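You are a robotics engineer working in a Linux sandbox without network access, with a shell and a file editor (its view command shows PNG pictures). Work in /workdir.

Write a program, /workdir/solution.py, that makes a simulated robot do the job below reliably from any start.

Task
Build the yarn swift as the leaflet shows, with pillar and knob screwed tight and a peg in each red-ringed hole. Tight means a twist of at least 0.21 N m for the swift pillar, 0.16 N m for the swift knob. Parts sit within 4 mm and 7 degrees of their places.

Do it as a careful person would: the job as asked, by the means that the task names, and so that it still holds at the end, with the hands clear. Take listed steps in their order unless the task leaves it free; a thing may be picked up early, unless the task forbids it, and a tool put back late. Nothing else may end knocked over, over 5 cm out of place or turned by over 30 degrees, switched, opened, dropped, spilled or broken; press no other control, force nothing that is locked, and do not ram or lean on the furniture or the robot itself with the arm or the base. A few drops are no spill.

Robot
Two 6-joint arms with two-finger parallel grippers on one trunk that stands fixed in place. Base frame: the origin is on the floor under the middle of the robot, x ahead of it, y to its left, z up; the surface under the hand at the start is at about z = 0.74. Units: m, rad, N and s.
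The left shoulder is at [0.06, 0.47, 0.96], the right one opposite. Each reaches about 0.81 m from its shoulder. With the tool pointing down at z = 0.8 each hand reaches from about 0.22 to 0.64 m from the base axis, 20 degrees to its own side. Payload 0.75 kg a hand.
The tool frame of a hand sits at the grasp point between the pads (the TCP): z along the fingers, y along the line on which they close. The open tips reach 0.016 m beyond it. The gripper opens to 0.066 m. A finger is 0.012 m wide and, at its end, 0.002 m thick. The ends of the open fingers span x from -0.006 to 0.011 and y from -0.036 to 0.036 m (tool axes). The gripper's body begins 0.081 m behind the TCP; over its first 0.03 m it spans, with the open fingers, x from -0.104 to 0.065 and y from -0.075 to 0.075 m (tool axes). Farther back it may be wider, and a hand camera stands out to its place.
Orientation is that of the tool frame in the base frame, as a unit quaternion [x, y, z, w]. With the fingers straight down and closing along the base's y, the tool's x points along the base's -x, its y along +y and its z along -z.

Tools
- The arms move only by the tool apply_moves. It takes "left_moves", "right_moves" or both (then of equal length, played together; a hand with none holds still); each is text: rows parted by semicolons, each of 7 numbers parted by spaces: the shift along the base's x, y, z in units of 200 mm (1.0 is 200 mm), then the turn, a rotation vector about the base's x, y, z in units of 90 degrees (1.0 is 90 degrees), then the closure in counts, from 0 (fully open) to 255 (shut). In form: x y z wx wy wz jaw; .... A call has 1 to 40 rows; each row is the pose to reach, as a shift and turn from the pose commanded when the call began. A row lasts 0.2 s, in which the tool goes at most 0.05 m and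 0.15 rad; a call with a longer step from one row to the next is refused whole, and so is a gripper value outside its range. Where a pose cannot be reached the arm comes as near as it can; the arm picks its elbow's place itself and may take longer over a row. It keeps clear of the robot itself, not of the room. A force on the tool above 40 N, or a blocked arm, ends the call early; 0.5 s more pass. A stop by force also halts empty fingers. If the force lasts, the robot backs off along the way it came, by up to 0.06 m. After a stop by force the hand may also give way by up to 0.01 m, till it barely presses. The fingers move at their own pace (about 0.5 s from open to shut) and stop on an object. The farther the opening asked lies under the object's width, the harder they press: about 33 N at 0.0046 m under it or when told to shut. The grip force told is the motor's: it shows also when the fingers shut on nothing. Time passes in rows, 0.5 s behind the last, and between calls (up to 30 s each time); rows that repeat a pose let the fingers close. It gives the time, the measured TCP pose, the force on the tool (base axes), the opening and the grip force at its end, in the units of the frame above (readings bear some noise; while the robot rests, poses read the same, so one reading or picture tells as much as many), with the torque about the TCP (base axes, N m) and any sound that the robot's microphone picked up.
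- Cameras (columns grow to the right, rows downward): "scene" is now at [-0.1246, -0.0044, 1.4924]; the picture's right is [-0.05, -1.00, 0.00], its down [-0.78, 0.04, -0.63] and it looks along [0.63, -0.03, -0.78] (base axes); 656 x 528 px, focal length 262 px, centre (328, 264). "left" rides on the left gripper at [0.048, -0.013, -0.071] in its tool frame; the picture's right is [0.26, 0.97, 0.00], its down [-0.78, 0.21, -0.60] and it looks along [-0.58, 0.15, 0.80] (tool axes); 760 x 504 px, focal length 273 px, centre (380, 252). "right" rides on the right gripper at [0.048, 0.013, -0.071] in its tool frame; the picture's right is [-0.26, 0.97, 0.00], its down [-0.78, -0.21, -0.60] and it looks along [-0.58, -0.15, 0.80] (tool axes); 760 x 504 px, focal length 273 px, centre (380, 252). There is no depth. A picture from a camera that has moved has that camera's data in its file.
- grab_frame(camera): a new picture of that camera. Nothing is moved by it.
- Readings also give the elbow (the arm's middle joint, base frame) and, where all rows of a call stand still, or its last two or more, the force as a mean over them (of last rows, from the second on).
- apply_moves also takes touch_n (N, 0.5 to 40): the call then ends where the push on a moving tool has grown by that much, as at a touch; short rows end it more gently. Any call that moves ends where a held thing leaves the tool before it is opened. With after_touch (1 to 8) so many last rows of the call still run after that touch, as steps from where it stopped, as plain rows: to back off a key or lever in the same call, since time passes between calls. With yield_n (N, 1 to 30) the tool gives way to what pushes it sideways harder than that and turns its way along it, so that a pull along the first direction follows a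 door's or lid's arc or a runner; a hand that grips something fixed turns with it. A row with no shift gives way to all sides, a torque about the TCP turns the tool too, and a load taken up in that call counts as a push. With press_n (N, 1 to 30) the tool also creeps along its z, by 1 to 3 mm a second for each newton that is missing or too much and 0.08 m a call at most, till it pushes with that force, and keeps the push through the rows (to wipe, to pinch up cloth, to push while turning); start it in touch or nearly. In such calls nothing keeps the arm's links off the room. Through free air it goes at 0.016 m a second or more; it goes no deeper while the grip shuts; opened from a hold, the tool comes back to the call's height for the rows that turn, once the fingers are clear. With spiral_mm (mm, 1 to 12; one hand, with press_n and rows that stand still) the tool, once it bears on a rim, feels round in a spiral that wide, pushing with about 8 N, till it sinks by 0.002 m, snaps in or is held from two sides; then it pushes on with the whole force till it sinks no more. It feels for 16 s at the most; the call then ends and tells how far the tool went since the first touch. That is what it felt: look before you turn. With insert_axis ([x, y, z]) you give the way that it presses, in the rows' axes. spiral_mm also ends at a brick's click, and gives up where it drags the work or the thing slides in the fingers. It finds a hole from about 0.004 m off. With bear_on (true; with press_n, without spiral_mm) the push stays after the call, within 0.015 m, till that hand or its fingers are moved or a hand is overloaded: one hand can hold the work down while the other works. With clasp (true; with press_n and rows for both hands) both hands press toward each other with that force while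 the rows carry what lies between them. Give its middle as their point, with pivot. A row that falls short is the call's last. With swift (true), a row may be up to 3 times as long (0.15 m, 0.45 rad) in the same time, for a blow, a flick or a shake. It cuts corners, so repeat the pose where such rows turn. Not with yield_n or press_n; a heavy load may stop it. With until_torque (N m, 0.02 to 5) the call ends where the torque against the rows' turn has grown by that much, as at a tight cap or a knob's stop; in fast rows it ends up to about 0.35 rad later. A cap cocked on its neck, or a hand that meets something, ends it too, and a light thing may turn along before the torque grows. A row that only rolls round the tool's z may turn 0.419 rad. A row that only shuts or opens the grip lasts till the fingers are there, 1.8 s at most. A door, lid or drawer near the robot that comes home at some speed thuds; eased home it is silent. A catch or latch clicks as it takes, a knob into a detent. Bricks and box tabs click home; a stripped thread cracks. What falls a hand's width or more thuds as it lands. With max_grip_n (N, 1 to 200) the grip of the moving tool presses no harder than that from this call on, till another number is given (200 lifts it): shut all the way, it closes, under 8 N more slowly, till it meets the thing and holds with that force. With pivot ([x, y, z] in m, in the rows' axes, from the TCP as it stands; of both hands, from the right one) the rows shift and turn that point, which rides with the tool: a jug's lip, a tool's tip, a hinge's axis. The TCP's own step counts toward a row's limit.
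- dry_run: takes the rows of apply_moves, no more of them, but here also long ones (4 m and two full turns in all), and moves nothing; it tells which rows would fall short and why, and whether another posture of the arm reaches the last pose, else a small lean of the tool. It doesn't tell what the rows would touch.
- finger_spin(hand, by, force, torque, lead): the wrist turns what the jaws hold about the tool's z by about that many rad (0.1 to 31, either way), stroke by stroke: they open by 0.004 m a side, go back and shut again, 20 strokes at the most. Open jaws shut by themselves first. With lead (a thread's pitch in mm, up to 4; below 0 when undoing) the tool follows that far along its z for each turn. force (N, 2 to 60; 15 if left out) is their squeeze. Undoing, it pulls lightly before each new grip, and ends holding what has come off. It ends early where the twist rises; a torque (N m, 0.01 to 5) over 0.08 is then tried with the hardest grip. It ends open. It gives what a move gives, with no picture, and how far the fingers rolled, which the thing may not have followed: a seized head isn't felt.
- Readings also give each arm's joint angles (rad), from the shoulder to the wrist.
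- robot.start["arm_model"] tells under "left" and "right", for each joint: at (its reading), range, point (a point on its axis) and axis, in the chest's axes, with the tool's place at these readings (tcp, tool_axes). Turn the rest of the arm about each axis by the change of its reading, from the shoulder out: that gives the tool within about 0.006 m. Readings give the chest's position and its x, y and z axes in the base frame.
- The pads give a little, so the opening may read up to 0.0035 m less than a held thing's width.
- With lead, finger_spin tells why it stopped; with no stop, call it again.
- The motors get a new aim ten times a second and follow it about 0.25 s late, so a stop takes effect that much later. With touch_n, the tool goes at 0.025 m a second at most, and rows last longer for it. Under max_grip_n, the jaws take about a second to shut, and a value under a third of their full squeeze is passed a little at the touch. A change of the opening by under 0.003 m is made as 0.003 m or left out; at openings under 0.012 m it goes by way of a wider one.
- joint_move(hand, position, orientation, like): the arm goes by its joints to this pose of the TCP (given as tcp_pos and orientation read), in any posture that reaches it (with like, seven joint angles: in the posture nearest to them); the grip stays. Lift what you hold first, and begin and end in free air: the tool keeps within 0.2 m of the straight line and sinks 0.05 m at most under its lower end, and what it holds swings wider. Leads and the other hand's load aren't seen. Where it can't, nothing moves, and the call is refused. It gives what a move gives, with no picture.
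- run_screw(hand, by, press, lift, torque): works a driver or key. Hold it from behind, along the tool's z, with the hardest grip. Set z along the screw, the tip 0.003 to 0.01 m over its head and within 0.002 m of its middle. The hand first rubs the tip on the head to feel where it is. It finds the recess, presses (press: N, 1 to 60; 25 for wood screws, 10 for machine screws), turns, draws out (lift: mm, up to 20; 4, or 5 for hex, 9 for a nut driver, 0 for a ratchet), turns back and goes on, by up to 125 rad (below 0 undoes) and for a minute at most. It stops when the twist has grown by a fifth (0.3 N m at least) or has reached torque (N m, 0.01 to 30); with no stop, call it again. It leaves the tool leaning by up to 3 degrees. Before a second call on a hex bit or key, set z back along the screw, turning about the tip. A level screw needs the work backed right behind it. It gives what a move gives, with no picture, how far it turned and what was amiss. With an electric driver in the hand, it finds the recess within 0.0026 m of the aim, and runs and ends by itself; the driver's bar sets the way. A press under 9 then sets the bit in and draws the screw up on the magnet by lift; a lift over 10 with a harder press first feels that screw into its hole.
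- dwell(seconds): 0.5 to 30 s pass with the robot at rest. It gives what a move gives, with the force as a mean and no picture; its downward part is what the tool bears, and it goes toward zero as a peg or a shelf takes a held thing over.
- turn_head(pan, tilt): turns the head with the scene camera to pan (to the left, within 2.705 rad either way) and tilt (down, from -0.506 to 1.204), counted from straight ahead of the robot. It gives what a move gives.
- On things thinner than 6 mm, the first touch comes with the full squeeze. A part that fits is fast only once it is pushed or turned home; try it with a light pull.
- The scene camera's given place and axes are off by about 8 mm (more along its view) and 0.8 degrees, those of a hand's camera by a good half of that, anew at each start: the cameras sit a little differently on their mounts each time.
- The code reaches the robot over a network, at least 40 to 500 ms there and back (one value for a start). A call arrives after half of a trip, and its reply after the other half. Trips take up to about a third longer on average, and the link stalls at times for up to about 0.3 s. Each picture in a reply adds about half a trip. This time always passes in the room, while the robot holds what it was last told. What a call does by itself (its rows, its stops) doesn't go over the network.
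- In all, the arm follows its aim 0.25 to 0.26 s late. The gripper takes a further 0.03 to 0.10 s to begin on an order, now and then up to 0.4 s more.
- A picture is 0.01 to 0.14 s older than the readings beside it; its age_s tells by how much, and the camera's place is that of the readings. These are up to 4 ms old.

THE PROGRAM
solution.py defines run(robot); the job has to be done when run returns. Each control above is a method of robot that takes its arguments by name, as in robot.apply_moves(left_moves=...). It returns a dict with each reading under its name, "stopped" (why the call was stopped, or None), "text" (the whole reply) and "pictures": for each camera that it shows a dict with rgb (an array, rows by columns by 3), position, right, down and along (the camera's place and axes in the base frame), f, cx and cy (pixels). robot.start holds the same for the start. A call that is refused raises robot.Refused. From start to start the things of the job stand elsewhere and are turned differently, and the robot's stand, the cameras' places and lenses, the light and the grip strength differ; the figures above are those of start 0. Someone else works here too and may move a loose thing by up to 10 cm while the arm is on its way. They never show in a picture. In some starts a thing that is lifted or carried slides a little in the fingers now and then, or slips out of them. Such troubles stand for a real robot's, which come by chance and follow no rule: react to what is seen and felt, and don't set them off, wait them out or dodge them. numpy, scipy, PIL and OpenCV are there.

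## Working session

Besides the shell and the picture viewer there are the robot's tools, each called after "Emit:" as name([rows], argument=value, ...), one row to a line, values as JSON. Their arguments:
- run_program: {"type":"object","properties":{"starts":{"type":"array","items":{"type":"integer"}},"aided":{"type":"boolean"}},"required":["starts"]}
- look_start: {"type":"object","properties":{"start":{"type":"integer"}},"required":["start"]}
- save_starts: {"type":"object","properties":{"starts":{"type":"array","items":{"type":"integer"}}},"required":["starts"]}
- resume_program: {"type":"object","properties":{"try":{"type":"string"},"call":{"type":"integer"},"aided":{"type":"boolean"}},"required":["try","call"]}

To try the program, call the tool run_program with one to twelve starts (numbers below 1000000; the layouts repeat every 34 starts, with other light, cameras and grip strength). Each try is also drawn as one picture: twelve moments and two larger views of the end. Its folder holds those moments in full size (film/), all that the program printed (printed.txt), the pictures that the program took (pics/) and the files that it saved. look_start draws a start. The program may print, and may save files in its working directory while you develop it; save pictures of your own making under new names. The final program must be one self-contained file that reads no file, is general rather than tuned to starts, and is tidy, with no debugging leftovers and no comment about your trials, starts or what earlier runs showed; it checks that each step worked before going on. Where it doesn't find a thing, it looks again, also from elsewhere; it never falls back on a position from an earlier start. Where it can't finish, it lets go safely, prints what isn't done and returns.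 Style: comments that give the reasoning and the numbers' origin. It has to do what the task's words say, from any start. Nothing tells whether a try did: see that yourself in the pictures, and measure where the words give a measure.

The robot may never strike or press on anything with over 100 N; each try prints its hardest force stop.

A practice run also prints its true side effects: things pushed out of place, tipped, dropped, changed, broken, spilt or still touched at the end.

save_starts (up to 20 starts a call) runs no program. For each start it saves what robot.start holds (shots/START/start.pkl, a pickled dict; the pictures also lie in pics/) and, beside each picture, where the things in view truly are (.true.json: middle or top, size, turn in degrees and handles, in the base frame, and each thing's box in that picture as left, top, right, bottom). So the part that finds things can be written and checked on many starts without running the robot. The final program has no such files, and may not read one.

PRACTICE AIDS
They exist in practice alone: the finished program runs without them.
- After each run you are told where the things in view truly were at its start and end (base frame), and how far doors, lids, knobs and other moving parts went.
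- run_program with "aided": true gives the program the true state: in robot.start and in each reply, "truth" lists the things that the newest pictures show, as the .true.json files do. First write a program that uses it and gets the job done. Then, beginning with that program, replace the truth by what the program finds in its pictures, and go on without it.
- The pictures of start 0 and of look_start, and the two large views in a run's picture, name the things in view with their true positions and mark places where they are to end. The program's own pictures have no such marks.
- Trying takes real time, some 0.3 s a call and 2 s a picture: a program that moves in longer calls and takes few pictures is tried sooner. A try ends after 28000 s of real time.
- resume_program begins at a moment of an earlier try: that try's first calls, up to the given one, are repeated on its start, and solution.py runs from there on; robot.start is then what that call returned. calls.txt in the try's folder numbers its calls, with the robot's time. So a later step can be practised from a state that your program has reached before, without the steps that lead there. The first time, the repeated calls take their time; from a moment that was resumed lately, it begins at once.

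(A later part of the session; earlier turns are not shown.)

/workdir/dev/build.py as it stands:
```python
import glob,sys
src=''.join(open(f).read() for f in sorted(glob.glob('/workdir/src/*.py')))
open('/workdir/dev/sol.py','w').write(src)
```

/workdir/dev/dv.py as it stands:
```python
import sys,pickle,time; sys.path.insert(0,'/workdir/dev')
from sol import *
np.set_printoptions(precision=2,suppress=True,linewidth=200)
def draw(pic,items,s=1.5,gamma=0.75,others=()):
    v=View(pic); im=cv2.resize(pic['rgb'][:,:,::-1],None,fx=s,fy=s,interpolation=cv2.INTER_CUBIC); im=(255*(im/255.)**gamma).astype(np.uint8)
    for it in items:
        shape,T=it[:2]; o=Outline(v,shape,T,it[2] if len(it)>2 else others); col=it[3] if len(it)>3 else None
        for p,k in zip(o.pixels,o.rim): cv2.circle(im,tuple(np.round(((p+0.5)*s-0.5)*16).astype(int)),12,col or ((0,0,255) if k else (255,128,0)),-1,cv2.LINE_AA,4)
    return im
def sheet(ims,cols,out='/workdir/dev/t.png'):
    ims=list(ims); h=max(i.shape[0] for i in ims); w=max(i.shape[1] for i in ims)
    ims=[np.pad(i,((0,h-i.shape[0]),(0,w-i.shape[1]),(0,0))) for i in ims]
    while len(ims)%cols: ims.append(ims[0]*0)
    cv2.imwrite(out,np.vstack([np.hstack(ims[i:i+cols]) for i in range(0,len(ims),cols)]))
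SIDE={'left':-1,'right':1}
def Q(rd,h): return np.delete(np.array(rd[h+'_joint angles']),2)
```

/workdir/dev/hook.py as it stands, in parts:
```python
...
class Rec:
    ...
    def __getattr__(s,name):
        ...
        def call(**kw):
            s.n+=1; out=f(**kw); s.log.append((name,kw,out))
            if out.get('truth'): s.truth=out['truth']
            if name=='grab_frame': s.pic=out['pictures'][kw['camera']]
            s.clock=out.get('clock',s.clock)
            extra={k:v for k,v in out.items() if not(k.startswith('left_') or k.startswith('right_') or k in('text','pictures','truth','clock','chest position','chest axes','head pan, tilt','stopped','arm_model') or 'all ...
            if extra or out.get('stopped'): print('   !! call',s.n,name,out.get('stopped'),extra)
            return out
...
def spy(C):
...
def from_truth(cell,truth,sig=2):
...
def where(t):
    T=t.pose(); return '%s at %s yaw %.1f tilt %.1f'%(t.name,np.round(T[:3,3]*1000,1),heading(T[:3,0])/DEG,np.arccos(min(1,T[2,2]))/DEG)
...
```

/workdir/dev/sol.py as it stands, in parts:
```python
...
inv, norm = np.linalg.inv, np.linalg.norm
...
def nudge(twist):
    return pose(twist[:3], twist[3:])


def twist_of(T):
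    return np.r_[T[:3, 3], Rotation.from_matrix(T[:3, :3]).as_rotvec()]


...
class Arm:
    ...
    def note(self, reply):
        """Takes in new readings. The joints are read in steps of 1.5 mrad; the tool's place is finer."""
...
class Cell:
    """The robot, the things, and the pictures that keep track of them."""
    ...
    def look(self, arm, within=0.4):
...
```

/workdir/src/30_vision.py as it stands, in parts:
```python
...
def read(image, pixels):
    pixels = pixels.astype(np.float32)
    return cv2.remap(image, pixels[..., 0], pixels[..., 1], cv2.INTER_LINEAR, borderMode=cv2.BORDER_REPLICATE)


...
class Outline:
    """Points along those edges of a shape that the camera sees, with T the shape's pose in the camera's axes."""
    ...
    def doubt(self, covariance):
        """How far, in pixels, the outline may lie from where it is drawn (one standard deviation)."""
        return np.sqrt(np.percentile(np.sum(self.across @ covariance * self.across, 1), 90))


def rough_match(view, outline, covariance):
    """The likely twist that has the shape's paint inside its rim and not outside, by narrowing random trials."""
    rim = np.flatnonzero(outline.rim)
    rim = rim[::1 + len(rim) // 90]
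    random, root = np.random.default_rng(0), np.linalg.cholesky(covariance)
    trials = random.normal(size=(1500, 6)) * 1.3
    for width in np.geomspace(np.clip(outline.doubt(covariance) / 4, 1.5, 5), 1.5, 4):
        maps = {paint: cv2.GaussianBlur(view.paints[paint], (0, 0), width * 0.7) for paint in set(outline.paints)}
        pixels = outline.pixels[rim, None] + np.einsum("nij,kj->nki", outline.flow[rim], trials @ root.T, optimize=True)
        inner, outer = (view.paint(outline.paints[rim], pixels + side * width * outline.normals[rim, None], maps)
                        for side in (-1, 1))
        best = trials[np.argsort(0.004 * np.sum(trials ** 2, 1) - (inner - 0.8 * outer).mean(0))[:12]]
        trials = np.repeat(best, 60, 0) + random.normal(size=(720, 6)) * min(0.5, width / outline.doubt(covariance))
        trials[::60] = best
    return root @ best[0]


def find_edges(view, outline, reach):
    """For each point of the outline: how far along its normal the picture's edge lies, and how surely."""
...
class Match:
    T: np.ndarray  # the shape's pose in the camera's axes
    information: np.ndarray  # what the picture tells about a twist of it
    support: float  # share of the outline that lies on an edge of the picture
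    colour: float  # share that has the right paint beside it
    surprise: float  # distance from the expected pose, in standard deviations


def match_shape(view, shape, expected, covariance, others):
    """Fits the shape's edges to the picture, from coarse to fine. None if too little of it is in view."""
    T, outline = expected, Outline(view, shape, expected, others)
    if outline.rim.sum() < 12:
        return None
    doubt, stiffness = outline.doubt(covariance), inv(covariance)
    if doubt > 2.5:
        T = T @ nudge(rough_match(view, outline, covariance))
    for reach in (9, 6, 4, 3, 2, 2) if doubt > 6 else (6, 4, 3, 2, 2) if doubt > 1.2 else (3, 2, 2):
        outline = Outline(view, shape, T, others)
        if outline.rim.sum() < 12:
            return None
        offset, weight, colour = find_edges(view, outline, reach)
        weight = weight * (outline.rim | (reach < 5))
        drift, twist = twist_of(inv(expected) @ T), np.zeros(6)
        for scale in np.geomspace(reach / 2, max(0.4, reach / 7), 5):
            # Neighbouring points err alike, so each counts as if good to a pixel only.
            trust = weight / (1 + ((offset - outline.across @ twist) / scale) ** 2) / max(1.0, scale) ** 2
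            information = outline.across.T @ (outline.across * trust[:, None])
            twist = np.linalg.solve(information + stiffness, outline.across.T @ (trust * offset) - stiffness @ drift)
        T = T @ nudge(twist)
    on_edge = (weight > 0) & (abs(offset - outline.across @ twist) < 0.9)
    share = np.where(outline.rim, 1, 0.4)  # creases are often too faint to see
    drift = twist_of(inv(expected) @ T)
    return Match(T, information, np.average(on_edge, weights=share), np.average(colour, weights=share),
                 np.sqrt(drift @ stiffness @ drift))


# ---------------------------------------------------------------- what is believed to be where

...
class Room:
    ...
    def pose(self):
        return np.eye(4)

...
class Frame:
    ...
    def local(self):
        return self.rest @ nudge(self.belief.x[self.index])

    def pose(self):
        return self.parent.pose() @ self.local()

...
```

View /workdir/dev/t.png

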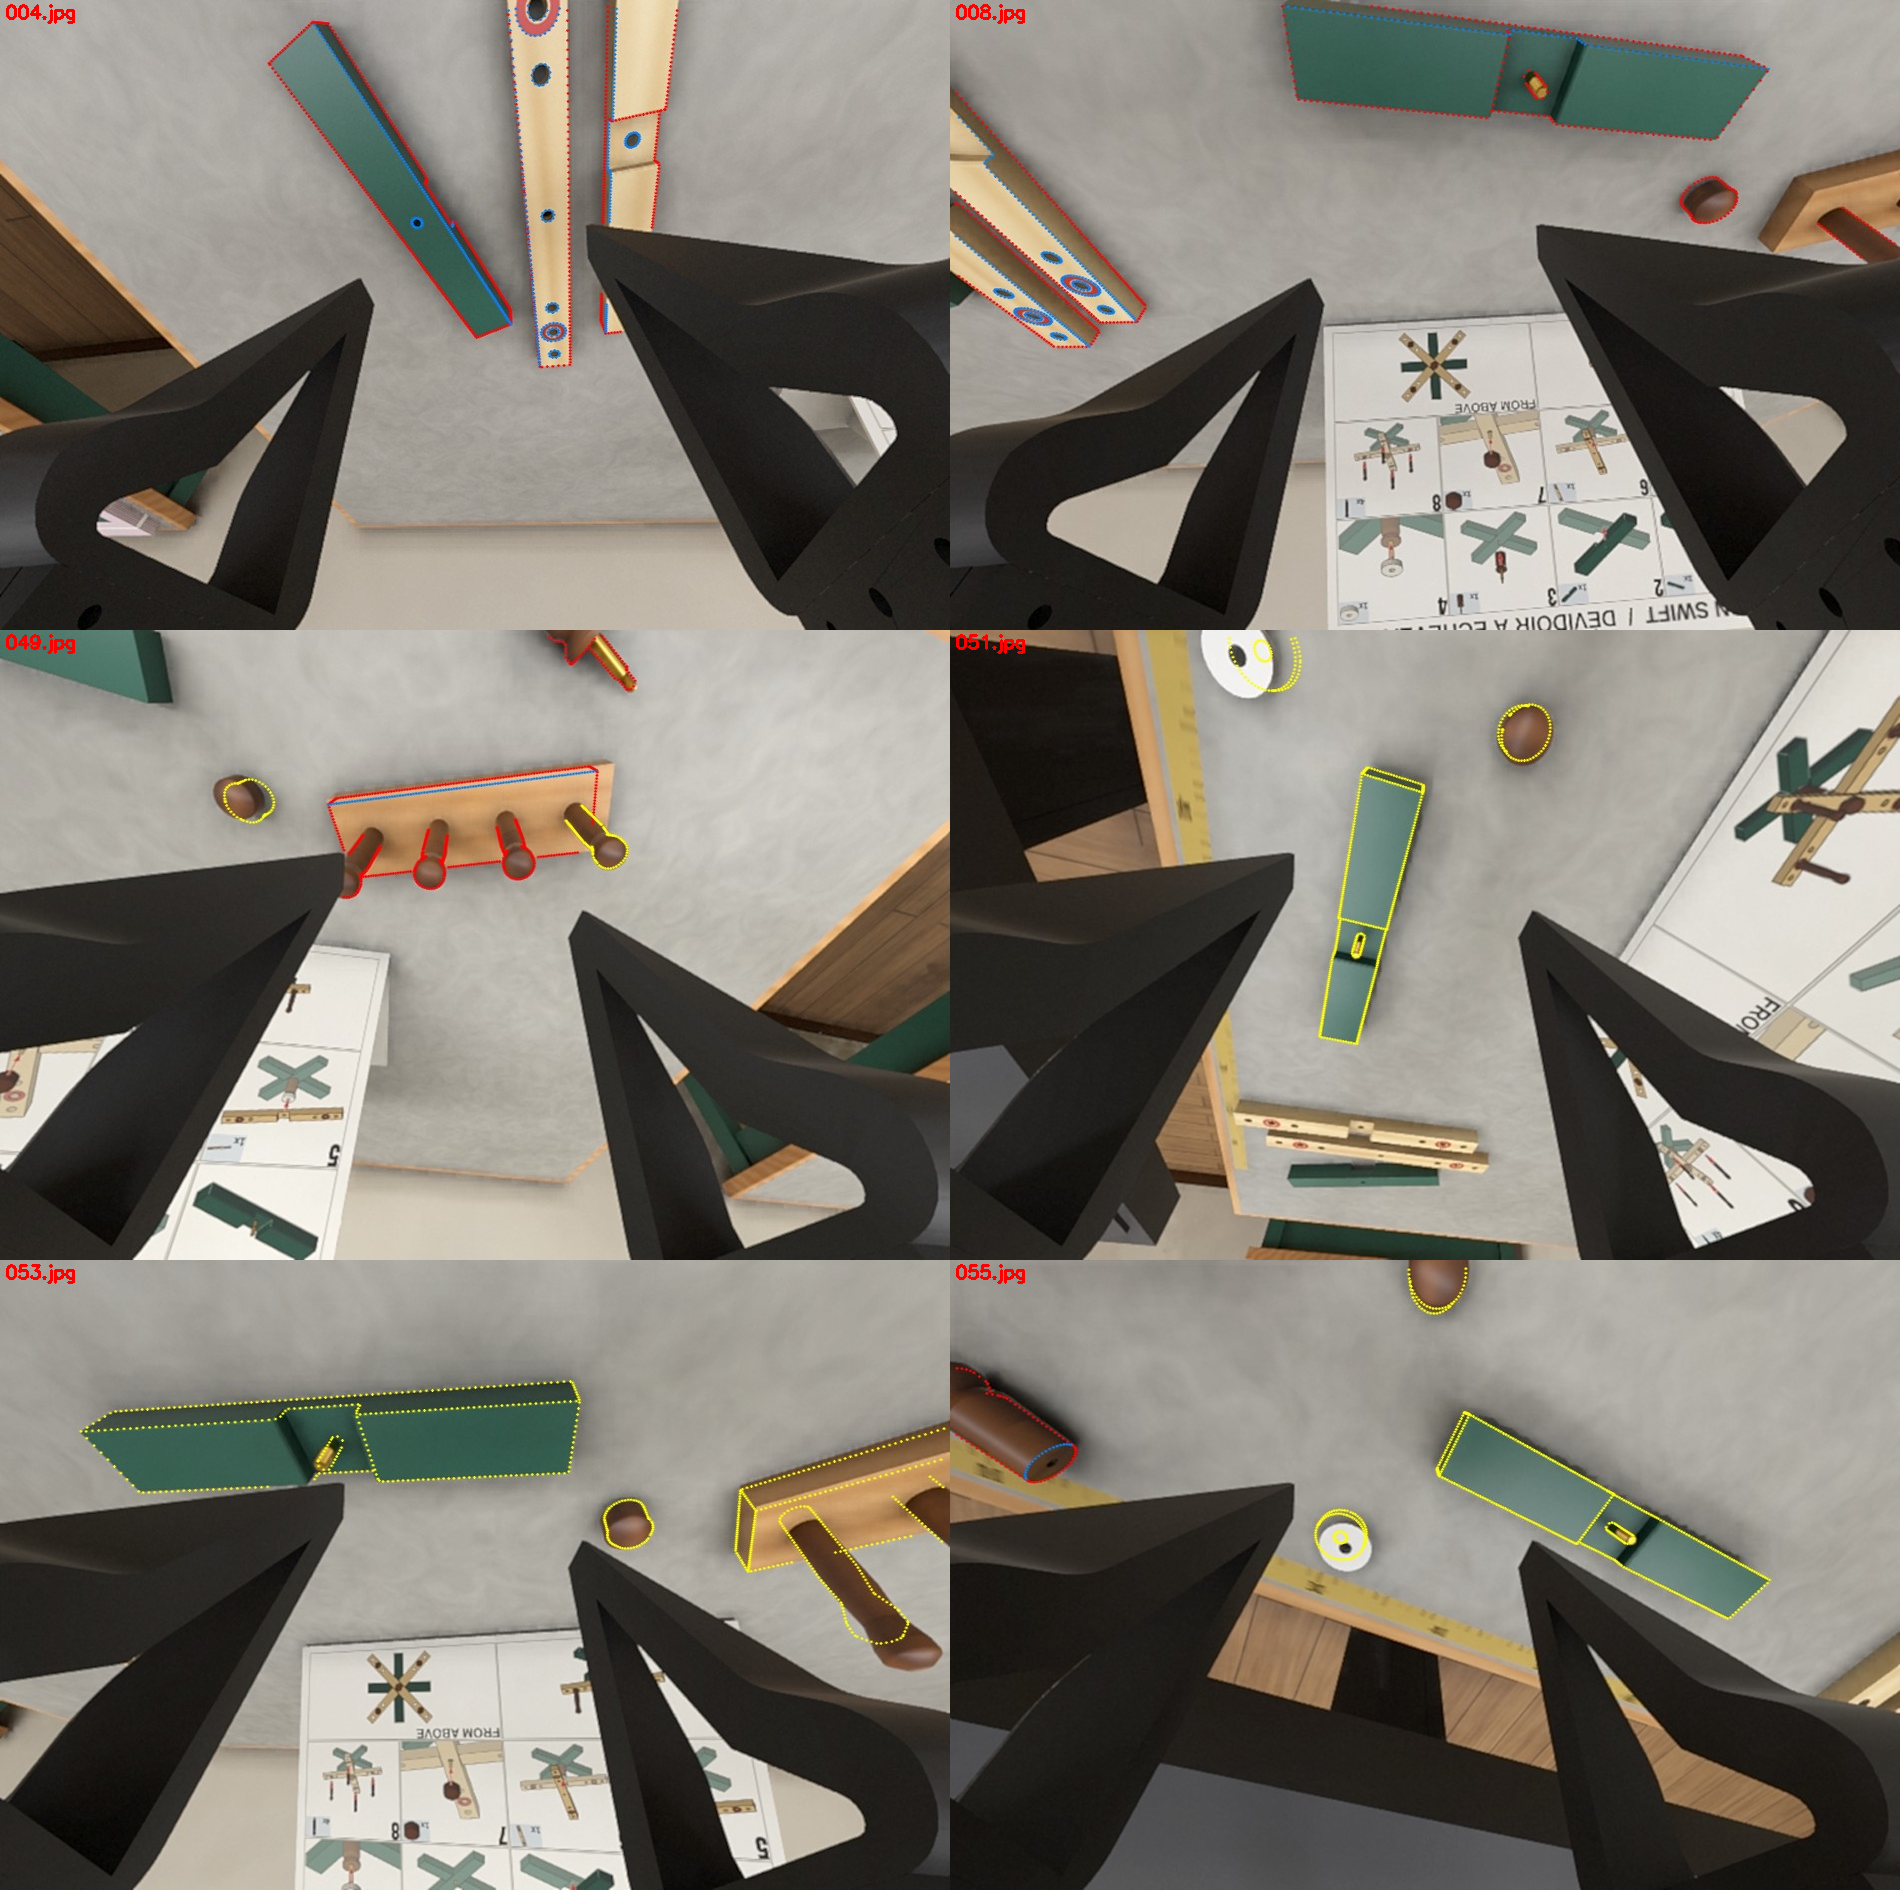

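```bash
cd /workdir/src; python3 - <<'E'
s=open('30_vision.py').read()
s=s.replace('''def rough_match(view, outline, covariance):
    """The likely twist that has the shape's paint inside its rim and not outside, by narrowing random trials."""
    rim = np.flatnonzero(outline.rim)
    rim = rim[::1 + len(rim) // 90]
    random, root = np.random.default_rng(0), np.linalg.cholesky(covariance)
''','''def rough_match(view, outline, covariance, seed):
    """The likely twist that has the shape's paint inside its rim and not outside, by narrowing random trials."""
    shares = np.cumsum(outline.importance(covariance) * outline.rim)
    rim = np.searchsorted(shares, (np.arange(80) + 0.5) / 80 * shares[-1])
    random, root = np.random.default_rng(seed), np.linalg.cholesky(covariance)
''')
s=s.replace('''        return np.sqrt(np.percentile(np.sum(self.across @ covariance * self.across, 1), 90))
''','''        return np.sqrt(np.percentile(np.sum(self.across @ covariance * self.across, 1), 90))

    def importance(self, covariance):
        """A weight for each point: a bar's short end tells what its long sides cannot. Creases are often too faint."""
        rows = self.across * np.where(self.rim, 1, 0.5)[:, None]
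        leverage = np.sum(rows @ inv(rows.T @ rows + 10 * inv(covariance)) * rows, 1)
        return np.clip(leverage / leverage.mean(), 0, 6) + 0.4 * self.rim
''')
a=s.index('def match_shape'); b=s.index('# ---------------------------------------------------------------- what is believed')
s=s[:a]+'''def fit_edges(view, shape, T, reaches, expected, covariance, others):
    """Draws the shape from the pose T onto the picture's edges, seeking them ever less far away."""
    stiffness = inv(covariance)
    for reach in reaches:
        outline = Outline(view, shape, T, others)
        if outline.rim.sum() < 12:
            return None
        offset, weight, colour = find_edges(view, outline, reach)
        weight = weight * (outline.rim | (reach < 5))
        drift, twist = twist_of(inv(expected) @ T), np.zeros(6)
        for scale in np.geomspace(reach / 2, max(0.4, reach / 6), 5):
            # Neighbouring points err alike, so each counts as if good to a pixel only.
            trust = weight / (1 + ((offset - outline.across @ twist) / scale) ** 2) / np.clip(scale, 1, 2) ** 2
            information = outline.across.T @ (outline.across * trust[:, None])
            twist = np.linalg.solve(information + stiffness, outline.across.T @ (trust * offset) - stiffness @ drift)
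        T = T @ nudge(twist)
    on_edge = (weight > 0) & (abs(offset - outline.across @ twist) < 0.9)
    share, drift = outline.importance(covariance), twist_of(inv(expected) @ T)
    return Match(T, information, np.average(on_edge, weights=share), np.average(colour, weights=share),
                 np.sqrt(drift @ stiffness @ drift))


def match_shape(view, shape, expected, covariance, others):
    """The best of a few fits of the shape to the picture. None if too little of it is in view."""
    outline = Outline(view, shape, expected, others)
    if outline.rim.sum() < 12:
        return None
    doubt, matches = outline.doubt(covariance), []
    for attempt in range(4 if doubt > 2.5 else 2):
        reach = np.clip(doubt * (1, 3)[attempt % 2] + 2, 3, (6, 20)[attempt % 2])
        reaches = np.r_[np.geomspace(reach, 2, 2 + int(2 * np.log(reach / 2))), 2]
        start = expected @ nudge(rough_match(view, outline, covariance, attempt)) if doubt > 2.5 else expected
        matches += filter(None, [fit_edges(view, shape, start, reaches, expected, covariance, others)])
        if matches and matches[-1].merit() > 0.88:
            break
    return max(matches, key=Match.merit, default=None)


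'''+s[b:]
s=s.replace('''    surprise: float  # distance from the expected pose, in standard deviations
''','''    surprise: float  # distance from the expected pose, in standard deviations

    def merit(self):
        return self.support + 0.2 * (self.colour - 0.8) - 0.004 * self.surprise ** 2
''')
open('30_vision.py','w').write(s)
E
cd ../dev; python3 build.py; sed -i "s/'arm_model') or/'arm_model','taken') or/" hook.py
cat > off.py <<'E'
"""offline: all hand pictures of start 5 with their readings"""
from hook import *
import json
def shots5():
    out=[]
    start,log=pickle.load(open('/workdir/runs/010_start5/rec.pkl','rb')); last=None
    for name,kw,r in log:
        if name=='grab_frame': out.append((kw['camera'],last,r['pictures'][kw['camera']]))
        else: last=r
    for l in pickle.load(open('/workdir/runs/006_start5/log.pkl','rb')): out.append(l[:3])
    for l in pickle.load(open('/workdir/runs/007_start5/log.pkl','rb')):
        if 'pic' in l: out.append((l['h'],l['rd'],l['pic']))
    return start,out
class Fake:
    def __init__(s,start): s.start=start; s.n=0; s.clock=0; s.truth=start.get('truth')
    def grab_frame(s,camera): return {'pictures':{camera:s.pic}}
E
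cat > t14.py <<'E'
from off import *
os.chdir('/tmp'); spy(Cell)
start,S=shots5(); r=Fake(start); c=Cell(r); from_truth(c,r.truth)
t0=time.time(); keep=[]
for i,(h,rd,pic) in enumerate(S[:int(sys.argv[1])]):
    a=c.arms[h=='right']; a.note(rd); r.pic=pic; r.n=i; c.look(a)
    keep.append((i,h,[(t.name,m.T,ok) for t,m,ok,d in c._seen],a.camera.pose(),a.pose()))
print(time.time()-t0)
for a in c.arms: print(c.belief.x[a.offset]*1000,c.belief.x[a.bending]*1000,twist_of(a.camera.local())*1000)
for t in c.things: print(where(t))
c.robot=None
for a in c.arms: a.robot=None
pickle.dump((keep,c),open('/workdir/dev/keep.pkl','wb'))
E
export OMP_NUM_THREADS=1; python3 t14.py 50 | cut -c1-330
```

```text
   look 0 r lower arm s0.82 c0.95 z2.4 d10.0 | upper arm s0.99 c0.86 z1.3 d2.0 | cross foot s0.99 c0.99 z1.3 d0.6
   look 1 r lower arm s0.93 c0.85 z2.4 d2.7 | upper arm s0.91 c0.98 z1.0 d0.5 | cross foot s1.00 c1.00 z0.7 d0.3 | studded foot s0.91 c1.00 z0.6 d0.7
   look 2 r studded foot s0.93 c0.86 z2.7 d5.3 | lower arm s0.93 c0.88 z1.6 d1.3 | upper arm s0.97 c0.77 z0.6 d0.2 | peg 4 s1.00 c0.88 z0.6 d1.7 | knob s0.75 c0.80 z0.9 d1.7
   look 3 r lower arm s1.00 c1.00 z1.2 d2.1 | studded foot s0.78 c0.96 z1.1 d0.9 | bearing ring s0.96 c0.64 z1.2 d2.1
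   look 4 l peg block s0.70 c0.82 z1.8 d18.1 | peg 2 s0.73 c0.90 z3.0 d7.5 | peg 3 s0.82 c0.95 z0.8 d0.8 | peg 1 s0.79 c0.85 z3.2 d5.1 | peg 4 s0.67 c0.98 z2.0 d2.9 | pillar s0.85 c0.98 z3.2 d7.4 | knob s0.82 c1.00 z4.7 d7.2
   look 5 l **studded foot s0.92 c0.98 z6.4 d12.1 | **knob s0.53 c0.99 z1.8 d5.1 | **bearing ring s0.60 c0.80 z5.5 d12.1
   look 6 l **studded foot s0.83 c0.99 z5.3 d14.6 | **peg block s0.75 c0.52 z6.0 d11.5 | **peg 4 s0.75 c0.79 z7.7 d18.0 | peg 3 s0.66 c0.54 z1.5 d4.3 | **knob s0.62 c0.95 z4.6 d9.5
   look 7 l **studded foot s0.88 c0.98 z5.7 d12.7 | pillar s0.74 c0.79 z2.8 d6.0 | knob s0.78 c0.91 z2.3 d4.7 | **bearing ring s0.76 c0.85 z5.7 d7.1
   look 8 r studded foot s0.95 c0.94 z2.1 d2.2 | lower arm s0.99 c0.94 z1.7 d1.2 | **knob s0.48 c0.53 z0.4 d0.3
   look 9 r studded foot s0.94 c0.84 z3.6 d1.8 | lower arm s1.00 c0.88 z0.8 d0.6 | **peg block s0.74 c0.00 z0.8 d0.7 | **knob s0.62 c0.69 z1.3 d0.9
   look 10 r studded foot s0.93 c0.91 z1.8 d1.4 | **peg block s0.98 c0.48 z1.1 d0.9 | bearing ring s0.93 c0.61 z1.5 d1.5 | knob s0.88 c0.73 z0.9 d0.6
   look 11 r studded foot s0.94 c1.00 z1.1 d1.0 | **peg block s0.98 c0.45 z2.0 d1.3 | peg 4 s0.93 c0.97 z1.0 d0.6 | peg 3 s1.00 c0.97 z1.0 d1.3 | peg 2 s0.95 c0.94 z2.0 d2.2 | bearing ring s0.95 c0.60 z0.5 d0.3 | knob s0.84 c0.74 z0.2 d0.1
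   look 12 r studded foot s0.72 c1.00 z1.7 d0.7 | knob s0.76 c0.70 z1.1 d0.6 | bearing ring s0.93 c0.62 z0.8 d0.4
   look 13 r studded foot s0.77 c0.88 z1.9 d1.6 | lower arm s0.98 c0.98 z1.4 d1.1 | bearing ring s0.91 c0.49 z2.9 d1.8
   look 14 r studded foot s0.82 c0.87 z2.3 d0.7 | lower arm s0.98 c0.99 z3.8 d1.7 | bearing ring s0.85 c0.48 z2.3 d0.8
   look 15 r studded foot s0.79 c0.87 z1.8 d0.4 | lower arm s0.98 c0.97 z0.7 d0.3 | bearing ring s0.85 c0.49 z2.9 d1.0
   look 16 r studded foot s0.81 c0.87 z1.3 d0.2 | lower arm s0.98 c0.98 z0.3 d0.1 | bearing ring s0.85 c0.47 z2.0 d0.6
   look 17 r lower arm s0.96 c0.88 z2.3 d2.6 | upper arm s1.00 c0.91 z1.0 d0.3 | studded foot s0.86 c0.87 z1.2 d0.6
   look 18 r lower arm s0.93 c0.91 z1.0 d0.5 | upper arm s1.00 c0.96 z0.9 d0.3
   look 19 r upper arm s1.00 c0.91 z2.6 d2.7 | lower arm s0.95 c0.85 z0.6 d0.2
   look 20 r cross foot s0.83 c0.98 z3.4 d2.7 | upper arm s0.96 c0.78 z0.9 d0.2 | lower arm s0.98 c0.65 z0.8 d0.2
   look 21 r lower arm s0.74 c0.95 z1.5 d1.5 | upper arm s0.98 c0.93 z0.6 d0.4 | cross foot s0.91 c1.00 z0.9 d0.3
   look 22 r lower arm s0.96 c0.97 z1.2 d1.0 | upper arm s0.99 c0.89 z0.8 d0.1 | cross foot s0.99 c1.00 z1.3 d0.5
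   look 23 r lower arm s0.97 c0.86 z0.9 d1.0 | upper arm s1.00 c0.95 z0.8 d0.2 | cross foot s0.95 c0.93 z1.6 d0.5
   look 24 l **peg block s0.63 c0.47 z3.4 d6.1 | **peg 4 s0.87 c0.92 z6.5 d10.4 | **peg 3 s0.52 c0.82 z4.6 d7.1 | **peg 2 s0.52 c0.81 z3.5 d6.1 | peg 1 s0.69 c0.77 z0.9 d1.8 | **knob s0.54 c1.00 z2.4 d3.8
   look 25 l **peg block s0.66 c0.44 z6.3 d11.4 | **peg 4 s0.84 c0.72 z8.1 d15.8 | **peg 3 s0.57 c0.66 z1.5 d1.6 | **knob s0.84 c0.95 z5.5 d10.1
   look 26 l **peg block s0.91 c0.36 z7.5 d11.2 | **peg 4 s0.65 c0.80 z5.3 d8.7 | peg 3 s0.76 c0.69 z1.1 d1.7 | **knob s0.46 c0.64 z5.2 d10.1
   look 27 l studded foot s0.95 c0.84 z3.8 d9.3 | **peg block s0.77 c0.47 z4.3 d3.7 | peg 4 s0.85 c0.87 z0.8 d0.5 | **pillar s0.85 c0.70 z6.0 d5.5 | **bearing ring s0.89 c0.91 z6.0 d4.5 | **knob s0.65 c0.74 z2.8 d1.4
   look 28 l studded foot s0.76 c0.91 z4.6 d7.0 | peg block s0.71 c0.63 z3.2 d2.5 | peg 4 s0.87 c0.98 z1.6 d0.9 | bearing ring s0.99 c0.52 z4.7 d2.1 | knob s0.77 c0.66 z2.2 d1.0
   look 29 l peg block s0.97 c0.69 z2.2 d2.1 | **peg 1 s0.07 c0.53 z0.2 d0.1 | **pillar s0.36 c0.48 z2.9 d2.1 | **peg 2 s0.87 c0.83 z6.7 d4.7 | peg 3 s0.89 c0.86 z4.5 d3.2 | peg 4 s0.86 c0.88 z1.3 d0.8 | bearing ring s0.70 c0.63 z1.7 d1.1
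   look 30 l peg block s0.99 c0.55 z3.2 d4.0 | **pillar s0.16 c0.46 z1.4 d0.8 | **peg 2 s0.85 c0.81 z5.8 d3.1 | peg 3 s0.88 c0.85 z1.9 d0.7 | peg 4 s0.88 c0.93 z1.2 d0.5 | bearing ring s0.66 c0.10 z1.0 d0.4 | **knob s0.15 c0.81 z0.3 d0.1
   look 31 l peg block s1.00 c0.69 z2.2 d3.3 | **peg 1 s0.32 c0.68 z4.7 d4.0 | **pillar s0.16 c0.38 z1.7 d1.0 | **peg 2 s0.61 c0.78 z3.3 d2.8 | peg 3 s0.73 c0.91 z0.8 d0.2 | peg 4 s0.89 c0.82 z1.5 d0.6 | bearing ring s0.99 c0.60 z2.2 d1.3
   look 32 l **peg block s1.00 c0.43 z1.4 d2.3 | pillar s0.88 c0.93 z4.1 d4.1
   look 33 l **peg block s0.99 c0.48 z3.9 d4.6 | pillar s0.87 c0.92 z3.7 d2.7 | peg 2 s0.68 c0.92 z1.4 d0.9
   look 34 l peg block s0.80 c0.51 z3.6 d3.0 | studded foot s1.00 c0.94 z0.9 d0.6 | peg 3 s0.90 c0.87 z2.8 d0.9 | peg 2 s0.88 c0.90 z3.2 d1.6 | peg 4 s1.00 c0.88 z1.1 d0.4 | peg 1 s0.77 c0.93 z3.6 d1.9 | knob s0.69 c1.00 z2.0 d0.9
   look 35 l peg block s0.73 c0.57 z2.8 d1.6 | peg 3 s0.86 c0.93 z3.2 d0.9 | **peg 4 s0.55 c0.96 z1.7 d0.7 | peg 2 s0.76 c0.90 z2.4 d1.0 | peg 1 s0.68 c0.92 z1.2 d0.4 | pillar s0.91 c0.89 z2.5 d1.0 | knob s0.77 c0.94 z1.3 d0.6
   look 36 l **peg block s1.00 c0.64 z5.1 d2.6 | peg 3 s0.65 c0.93 z1.3 d1.0 | **peg 4 s0.55 c0.95 z1.4 d0.4 | peg 2 s0.71 c0.98 z1.1 d0.6 | peg 1 s0.67 c0.92 z1.2 d0.6
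   look 37 r studded foot s0.97 c0.98 z2.2 d2.6 | lower arm s1.00 c0.96 z0.6 d0.3
   look 38 r studded foot s0.97 c0.98 z1.9 d0.6 | lower arm s1.00 c0.96 z0.7 d0.3
   look 39 r studded foot s0.97 c0.98 z1.2 d0.3 | lower arm s1.00 c0.96 z0.4 d0.1
   look 40 r **studded foot s0.76 c0.99 z5.5 d1.6 | lower arm s0.91 c0.95 z1.3 d0.5
   look 41 r studded foot s0.95 c1.00 z2.0 d0.7 | lower arm s1.00 c0.97 z0.7 d0.3 | **bearing ring s0.62 c0.00 z0.1 d0.0
   look 42 r studded foot s0.95 c0.99 z1.3 d0.3 | lower arm s0.94 c0.97 z0.8 d0.3 | bearing ring s0.80 c0.15 z0.8 d0.3
   look 43 r studded foot s0.95 c0.99 z3.8 d1.2 | lower arm s0.96 c0.99 z2.2 d0.9 | **bearing ring s0.40 c0.26 z2.4 d0.8
   look 44 r studded foot s0.96 c0.99 z3.1 d0.8 | lower arm s0.96 c0.97 z1.2 d0.5 | **bearing ring s0.49 c0.26 z1.3 d0.4
   look 45 r **studded foot s0.78 c0.99 z6.7 d1.9 | lower arm s1.00 c0.99 z0.8 d0.3 | **bearing ring s0.59 c0.07 z0.6 d0.2
   look 46 r studded foot s0.95 c0.99 z1.2 d0.3 | lower arm s0.96 c0.99 z0.7 d0.3 | **bearing ring s0.53 c0.08 z0.7 d0.2
   look 47 r studded foot s0.87 c0.99 z2.6 d0.7 | lower arm s1.00 c0.96 z1.4 d0.5
   look 48 r studded foot s0.95 c0.99 z0.9 d0.1 | lower arm s0.98 c0.96 z0.4 d0.2
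   look 49 r studded foot s0.97 c0.99 z1.0 d0.3 | lower arm s1.00 c0.98 z0.4 d0.1
11.878363370895386
[-7.91  3.49  5.62  1.38 19.22  2.21] [ 0.   -0.29 -4.74 -2.98 -1.88 -0.  ] [  49.05   -9.99  -68.85 -549.48 -414.34 1266.  ]
[ 28.52  -4.87  14.05 -55.98 -44.54 -30.91] [ 0.    0.08 -1.54 -2.64 -1.79 -0.  ] [  49.81   14.06  -73.27 -438.37 -586.23 1752.81]
studded foot at [389.6 -13.  739.5] yaw 89.2 tilt 0.1
cross foot at [ 467.1 -478.6  739.8] yaw 20.2 tilt 0.1
pillar at [286.1 307.6 754.8] yaw 67.3 tilt 88.8
bearing ring at [302.8 141.3 740.2] yaw 3.1 tilt 0.1
lower arm at [ 437.8 -326.9  740.3] yaw 2.3 tilt 0.1
upper arm at [ 477.  -383.6  740.2] yaw 0.4 tilt 0.1
knob at [455.  146.6 740. ] yaw -117.0 tilt 0.0
peg block at [428.9 314.2 739.5] yaw -68.1 tilt 0.1
peg 1 at [398.4 385.  744.1] yaw -68.0 tilt 1.5
peg 2 at [418.5 339.3 744.2] yaw -67.9 tilt 0.3
peg 3 at [437.  291.3 744.3] yaw -68.1 tilt 0.6
peg 4 at [456.3 244.8 744. ] yaw -68.0 tilt 0.4
```

```bash
cd /workdir; ls; ls src dev runs; wc -l src/* dev/*.py; cat solution.py
```

```text
dev
pics
runs
shots
solution.py
src
start0
dev:
__pycache__
build.py
cams.pkl
colors.py
cp_a.pkl
dv.py
fing.pkl
hook.py
k0.py
keep.pkl
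lib0.py
m0.png
m1.png
m2.png
mont.py
off.py
res.pkl
sol.py
t.png
t1.py
t10.py
t11.py
t12.py
t13.py
t14.py
t2.py
t3.py
t4.py
t5.py
t6.py
t7.py
t8.py
t9.py
tile.py
top.py
v0.py

runs:
002_start1
004_start0
005_start5
006_start5
007_start5
008_start30
009_start5
010_start5

src:
10_geometry.py
20_shapes.py
30_vision.py
40_arm.py
50_cell.py
   122 src/10_geometry.py
   153 src/20_shapes.py
   300 src/30_vision.py
   166 src/40_arm.py
    62 src/50_cell.py
     3 dev/build.py
     2 dev/colors.py
    16 dev/dv.py
    65 dev/hook.py
    49 dev/k0.py
    28 dev/lib0.py
    10 dev/mont.py
    16 dev/off.py
   803 dev/sol.py
    20 dev/t1.py
    52 dev/t10.py
    19 dev/t11.py
    18 dev/t12.py
    42 dev/t13.py
    13 dev/t14.py
    23 dev/t2.py
    42 dev/t3.py
    24 dev/t4.py
    32 dev/t5.py
    23 dev/t6.py
    37 dev/t7.py
    24 dev/t8.py
     9 dev/t9.py
     9 dev/tile.py
    15 dev/top.py
   131 dev/v0.py
  2328 total
import sys; sys.path.insert(0,'/workdir/dev')
from hook import *
spy(Cell)
def run(robot):
    robot=Rec(robot)
    try: go(robot)
    finally: robot.save()
def go(robot):
    c=Cell(robot); L,R=c.arms
    from_truth(c,robot.truth)
    for a in c.arms: print(a.name,twist_of(a.camera.local())*1000)
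    for a in c.arms: a.jump(backward(a.side,tool_pose([.36,-.58*a.side,1.03])))
    for a,views in((R,[([.42,-.42,.93],0,0),([.42,-.3,.90],80,0),([.40,-.08,.90],20,15),([.40,-.10,.88],150,-10)]),(L,[([.40,.3,.95],0,0),([.40,.1,.92],-90,0),([.36,.06,.88],-20,15),([.36,.12,.90],-170,-10)])):
        for p,yaw,lean in views:
            T=tool_pose(p,yaw*DEG,lean*DEG); a.glide([backward(a.side,T)]); state(a,T,'view'); c.look(a)
            print('    off',a.error(a.weight)*1000,'sd',np.sqrt(np.diag(c.belief.P))[a.offset]*1000)
        rng=np.random.default_rng(1)
        T0=tool_pose([.39,-.03*a.side,.86],(52 if a is R else -50)*DEG)
        a.glide([backward(a.side,T0)]); state(a,T0,'hub')
        for k in range(5):
            T=pose(rng.normal(size=3)*[.002,.002,0])@T0
            for i in range(3): a.follow(a.line_to(T)); state(a,T,'  fix%d'%i)
            Tn=raised(T,-.02); a.slide(Tn,.006); state(a,Tn,' down')
            Tn=raised(T,-.04); a.slide(Tn,.006); state(a,Tn,' down')
            a.slide(raised(T,.02)); a.slide(T); state(a,T,' up  ')
        print(a.leads*1000)
        a.glide([backward(a.side,raised(T0,.08)),backward(a.side,tool_pose([.36,-.58*a.side,1.03]))])
    for t in c.things: print(where(t))
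    checkpoint(c,'a')
```

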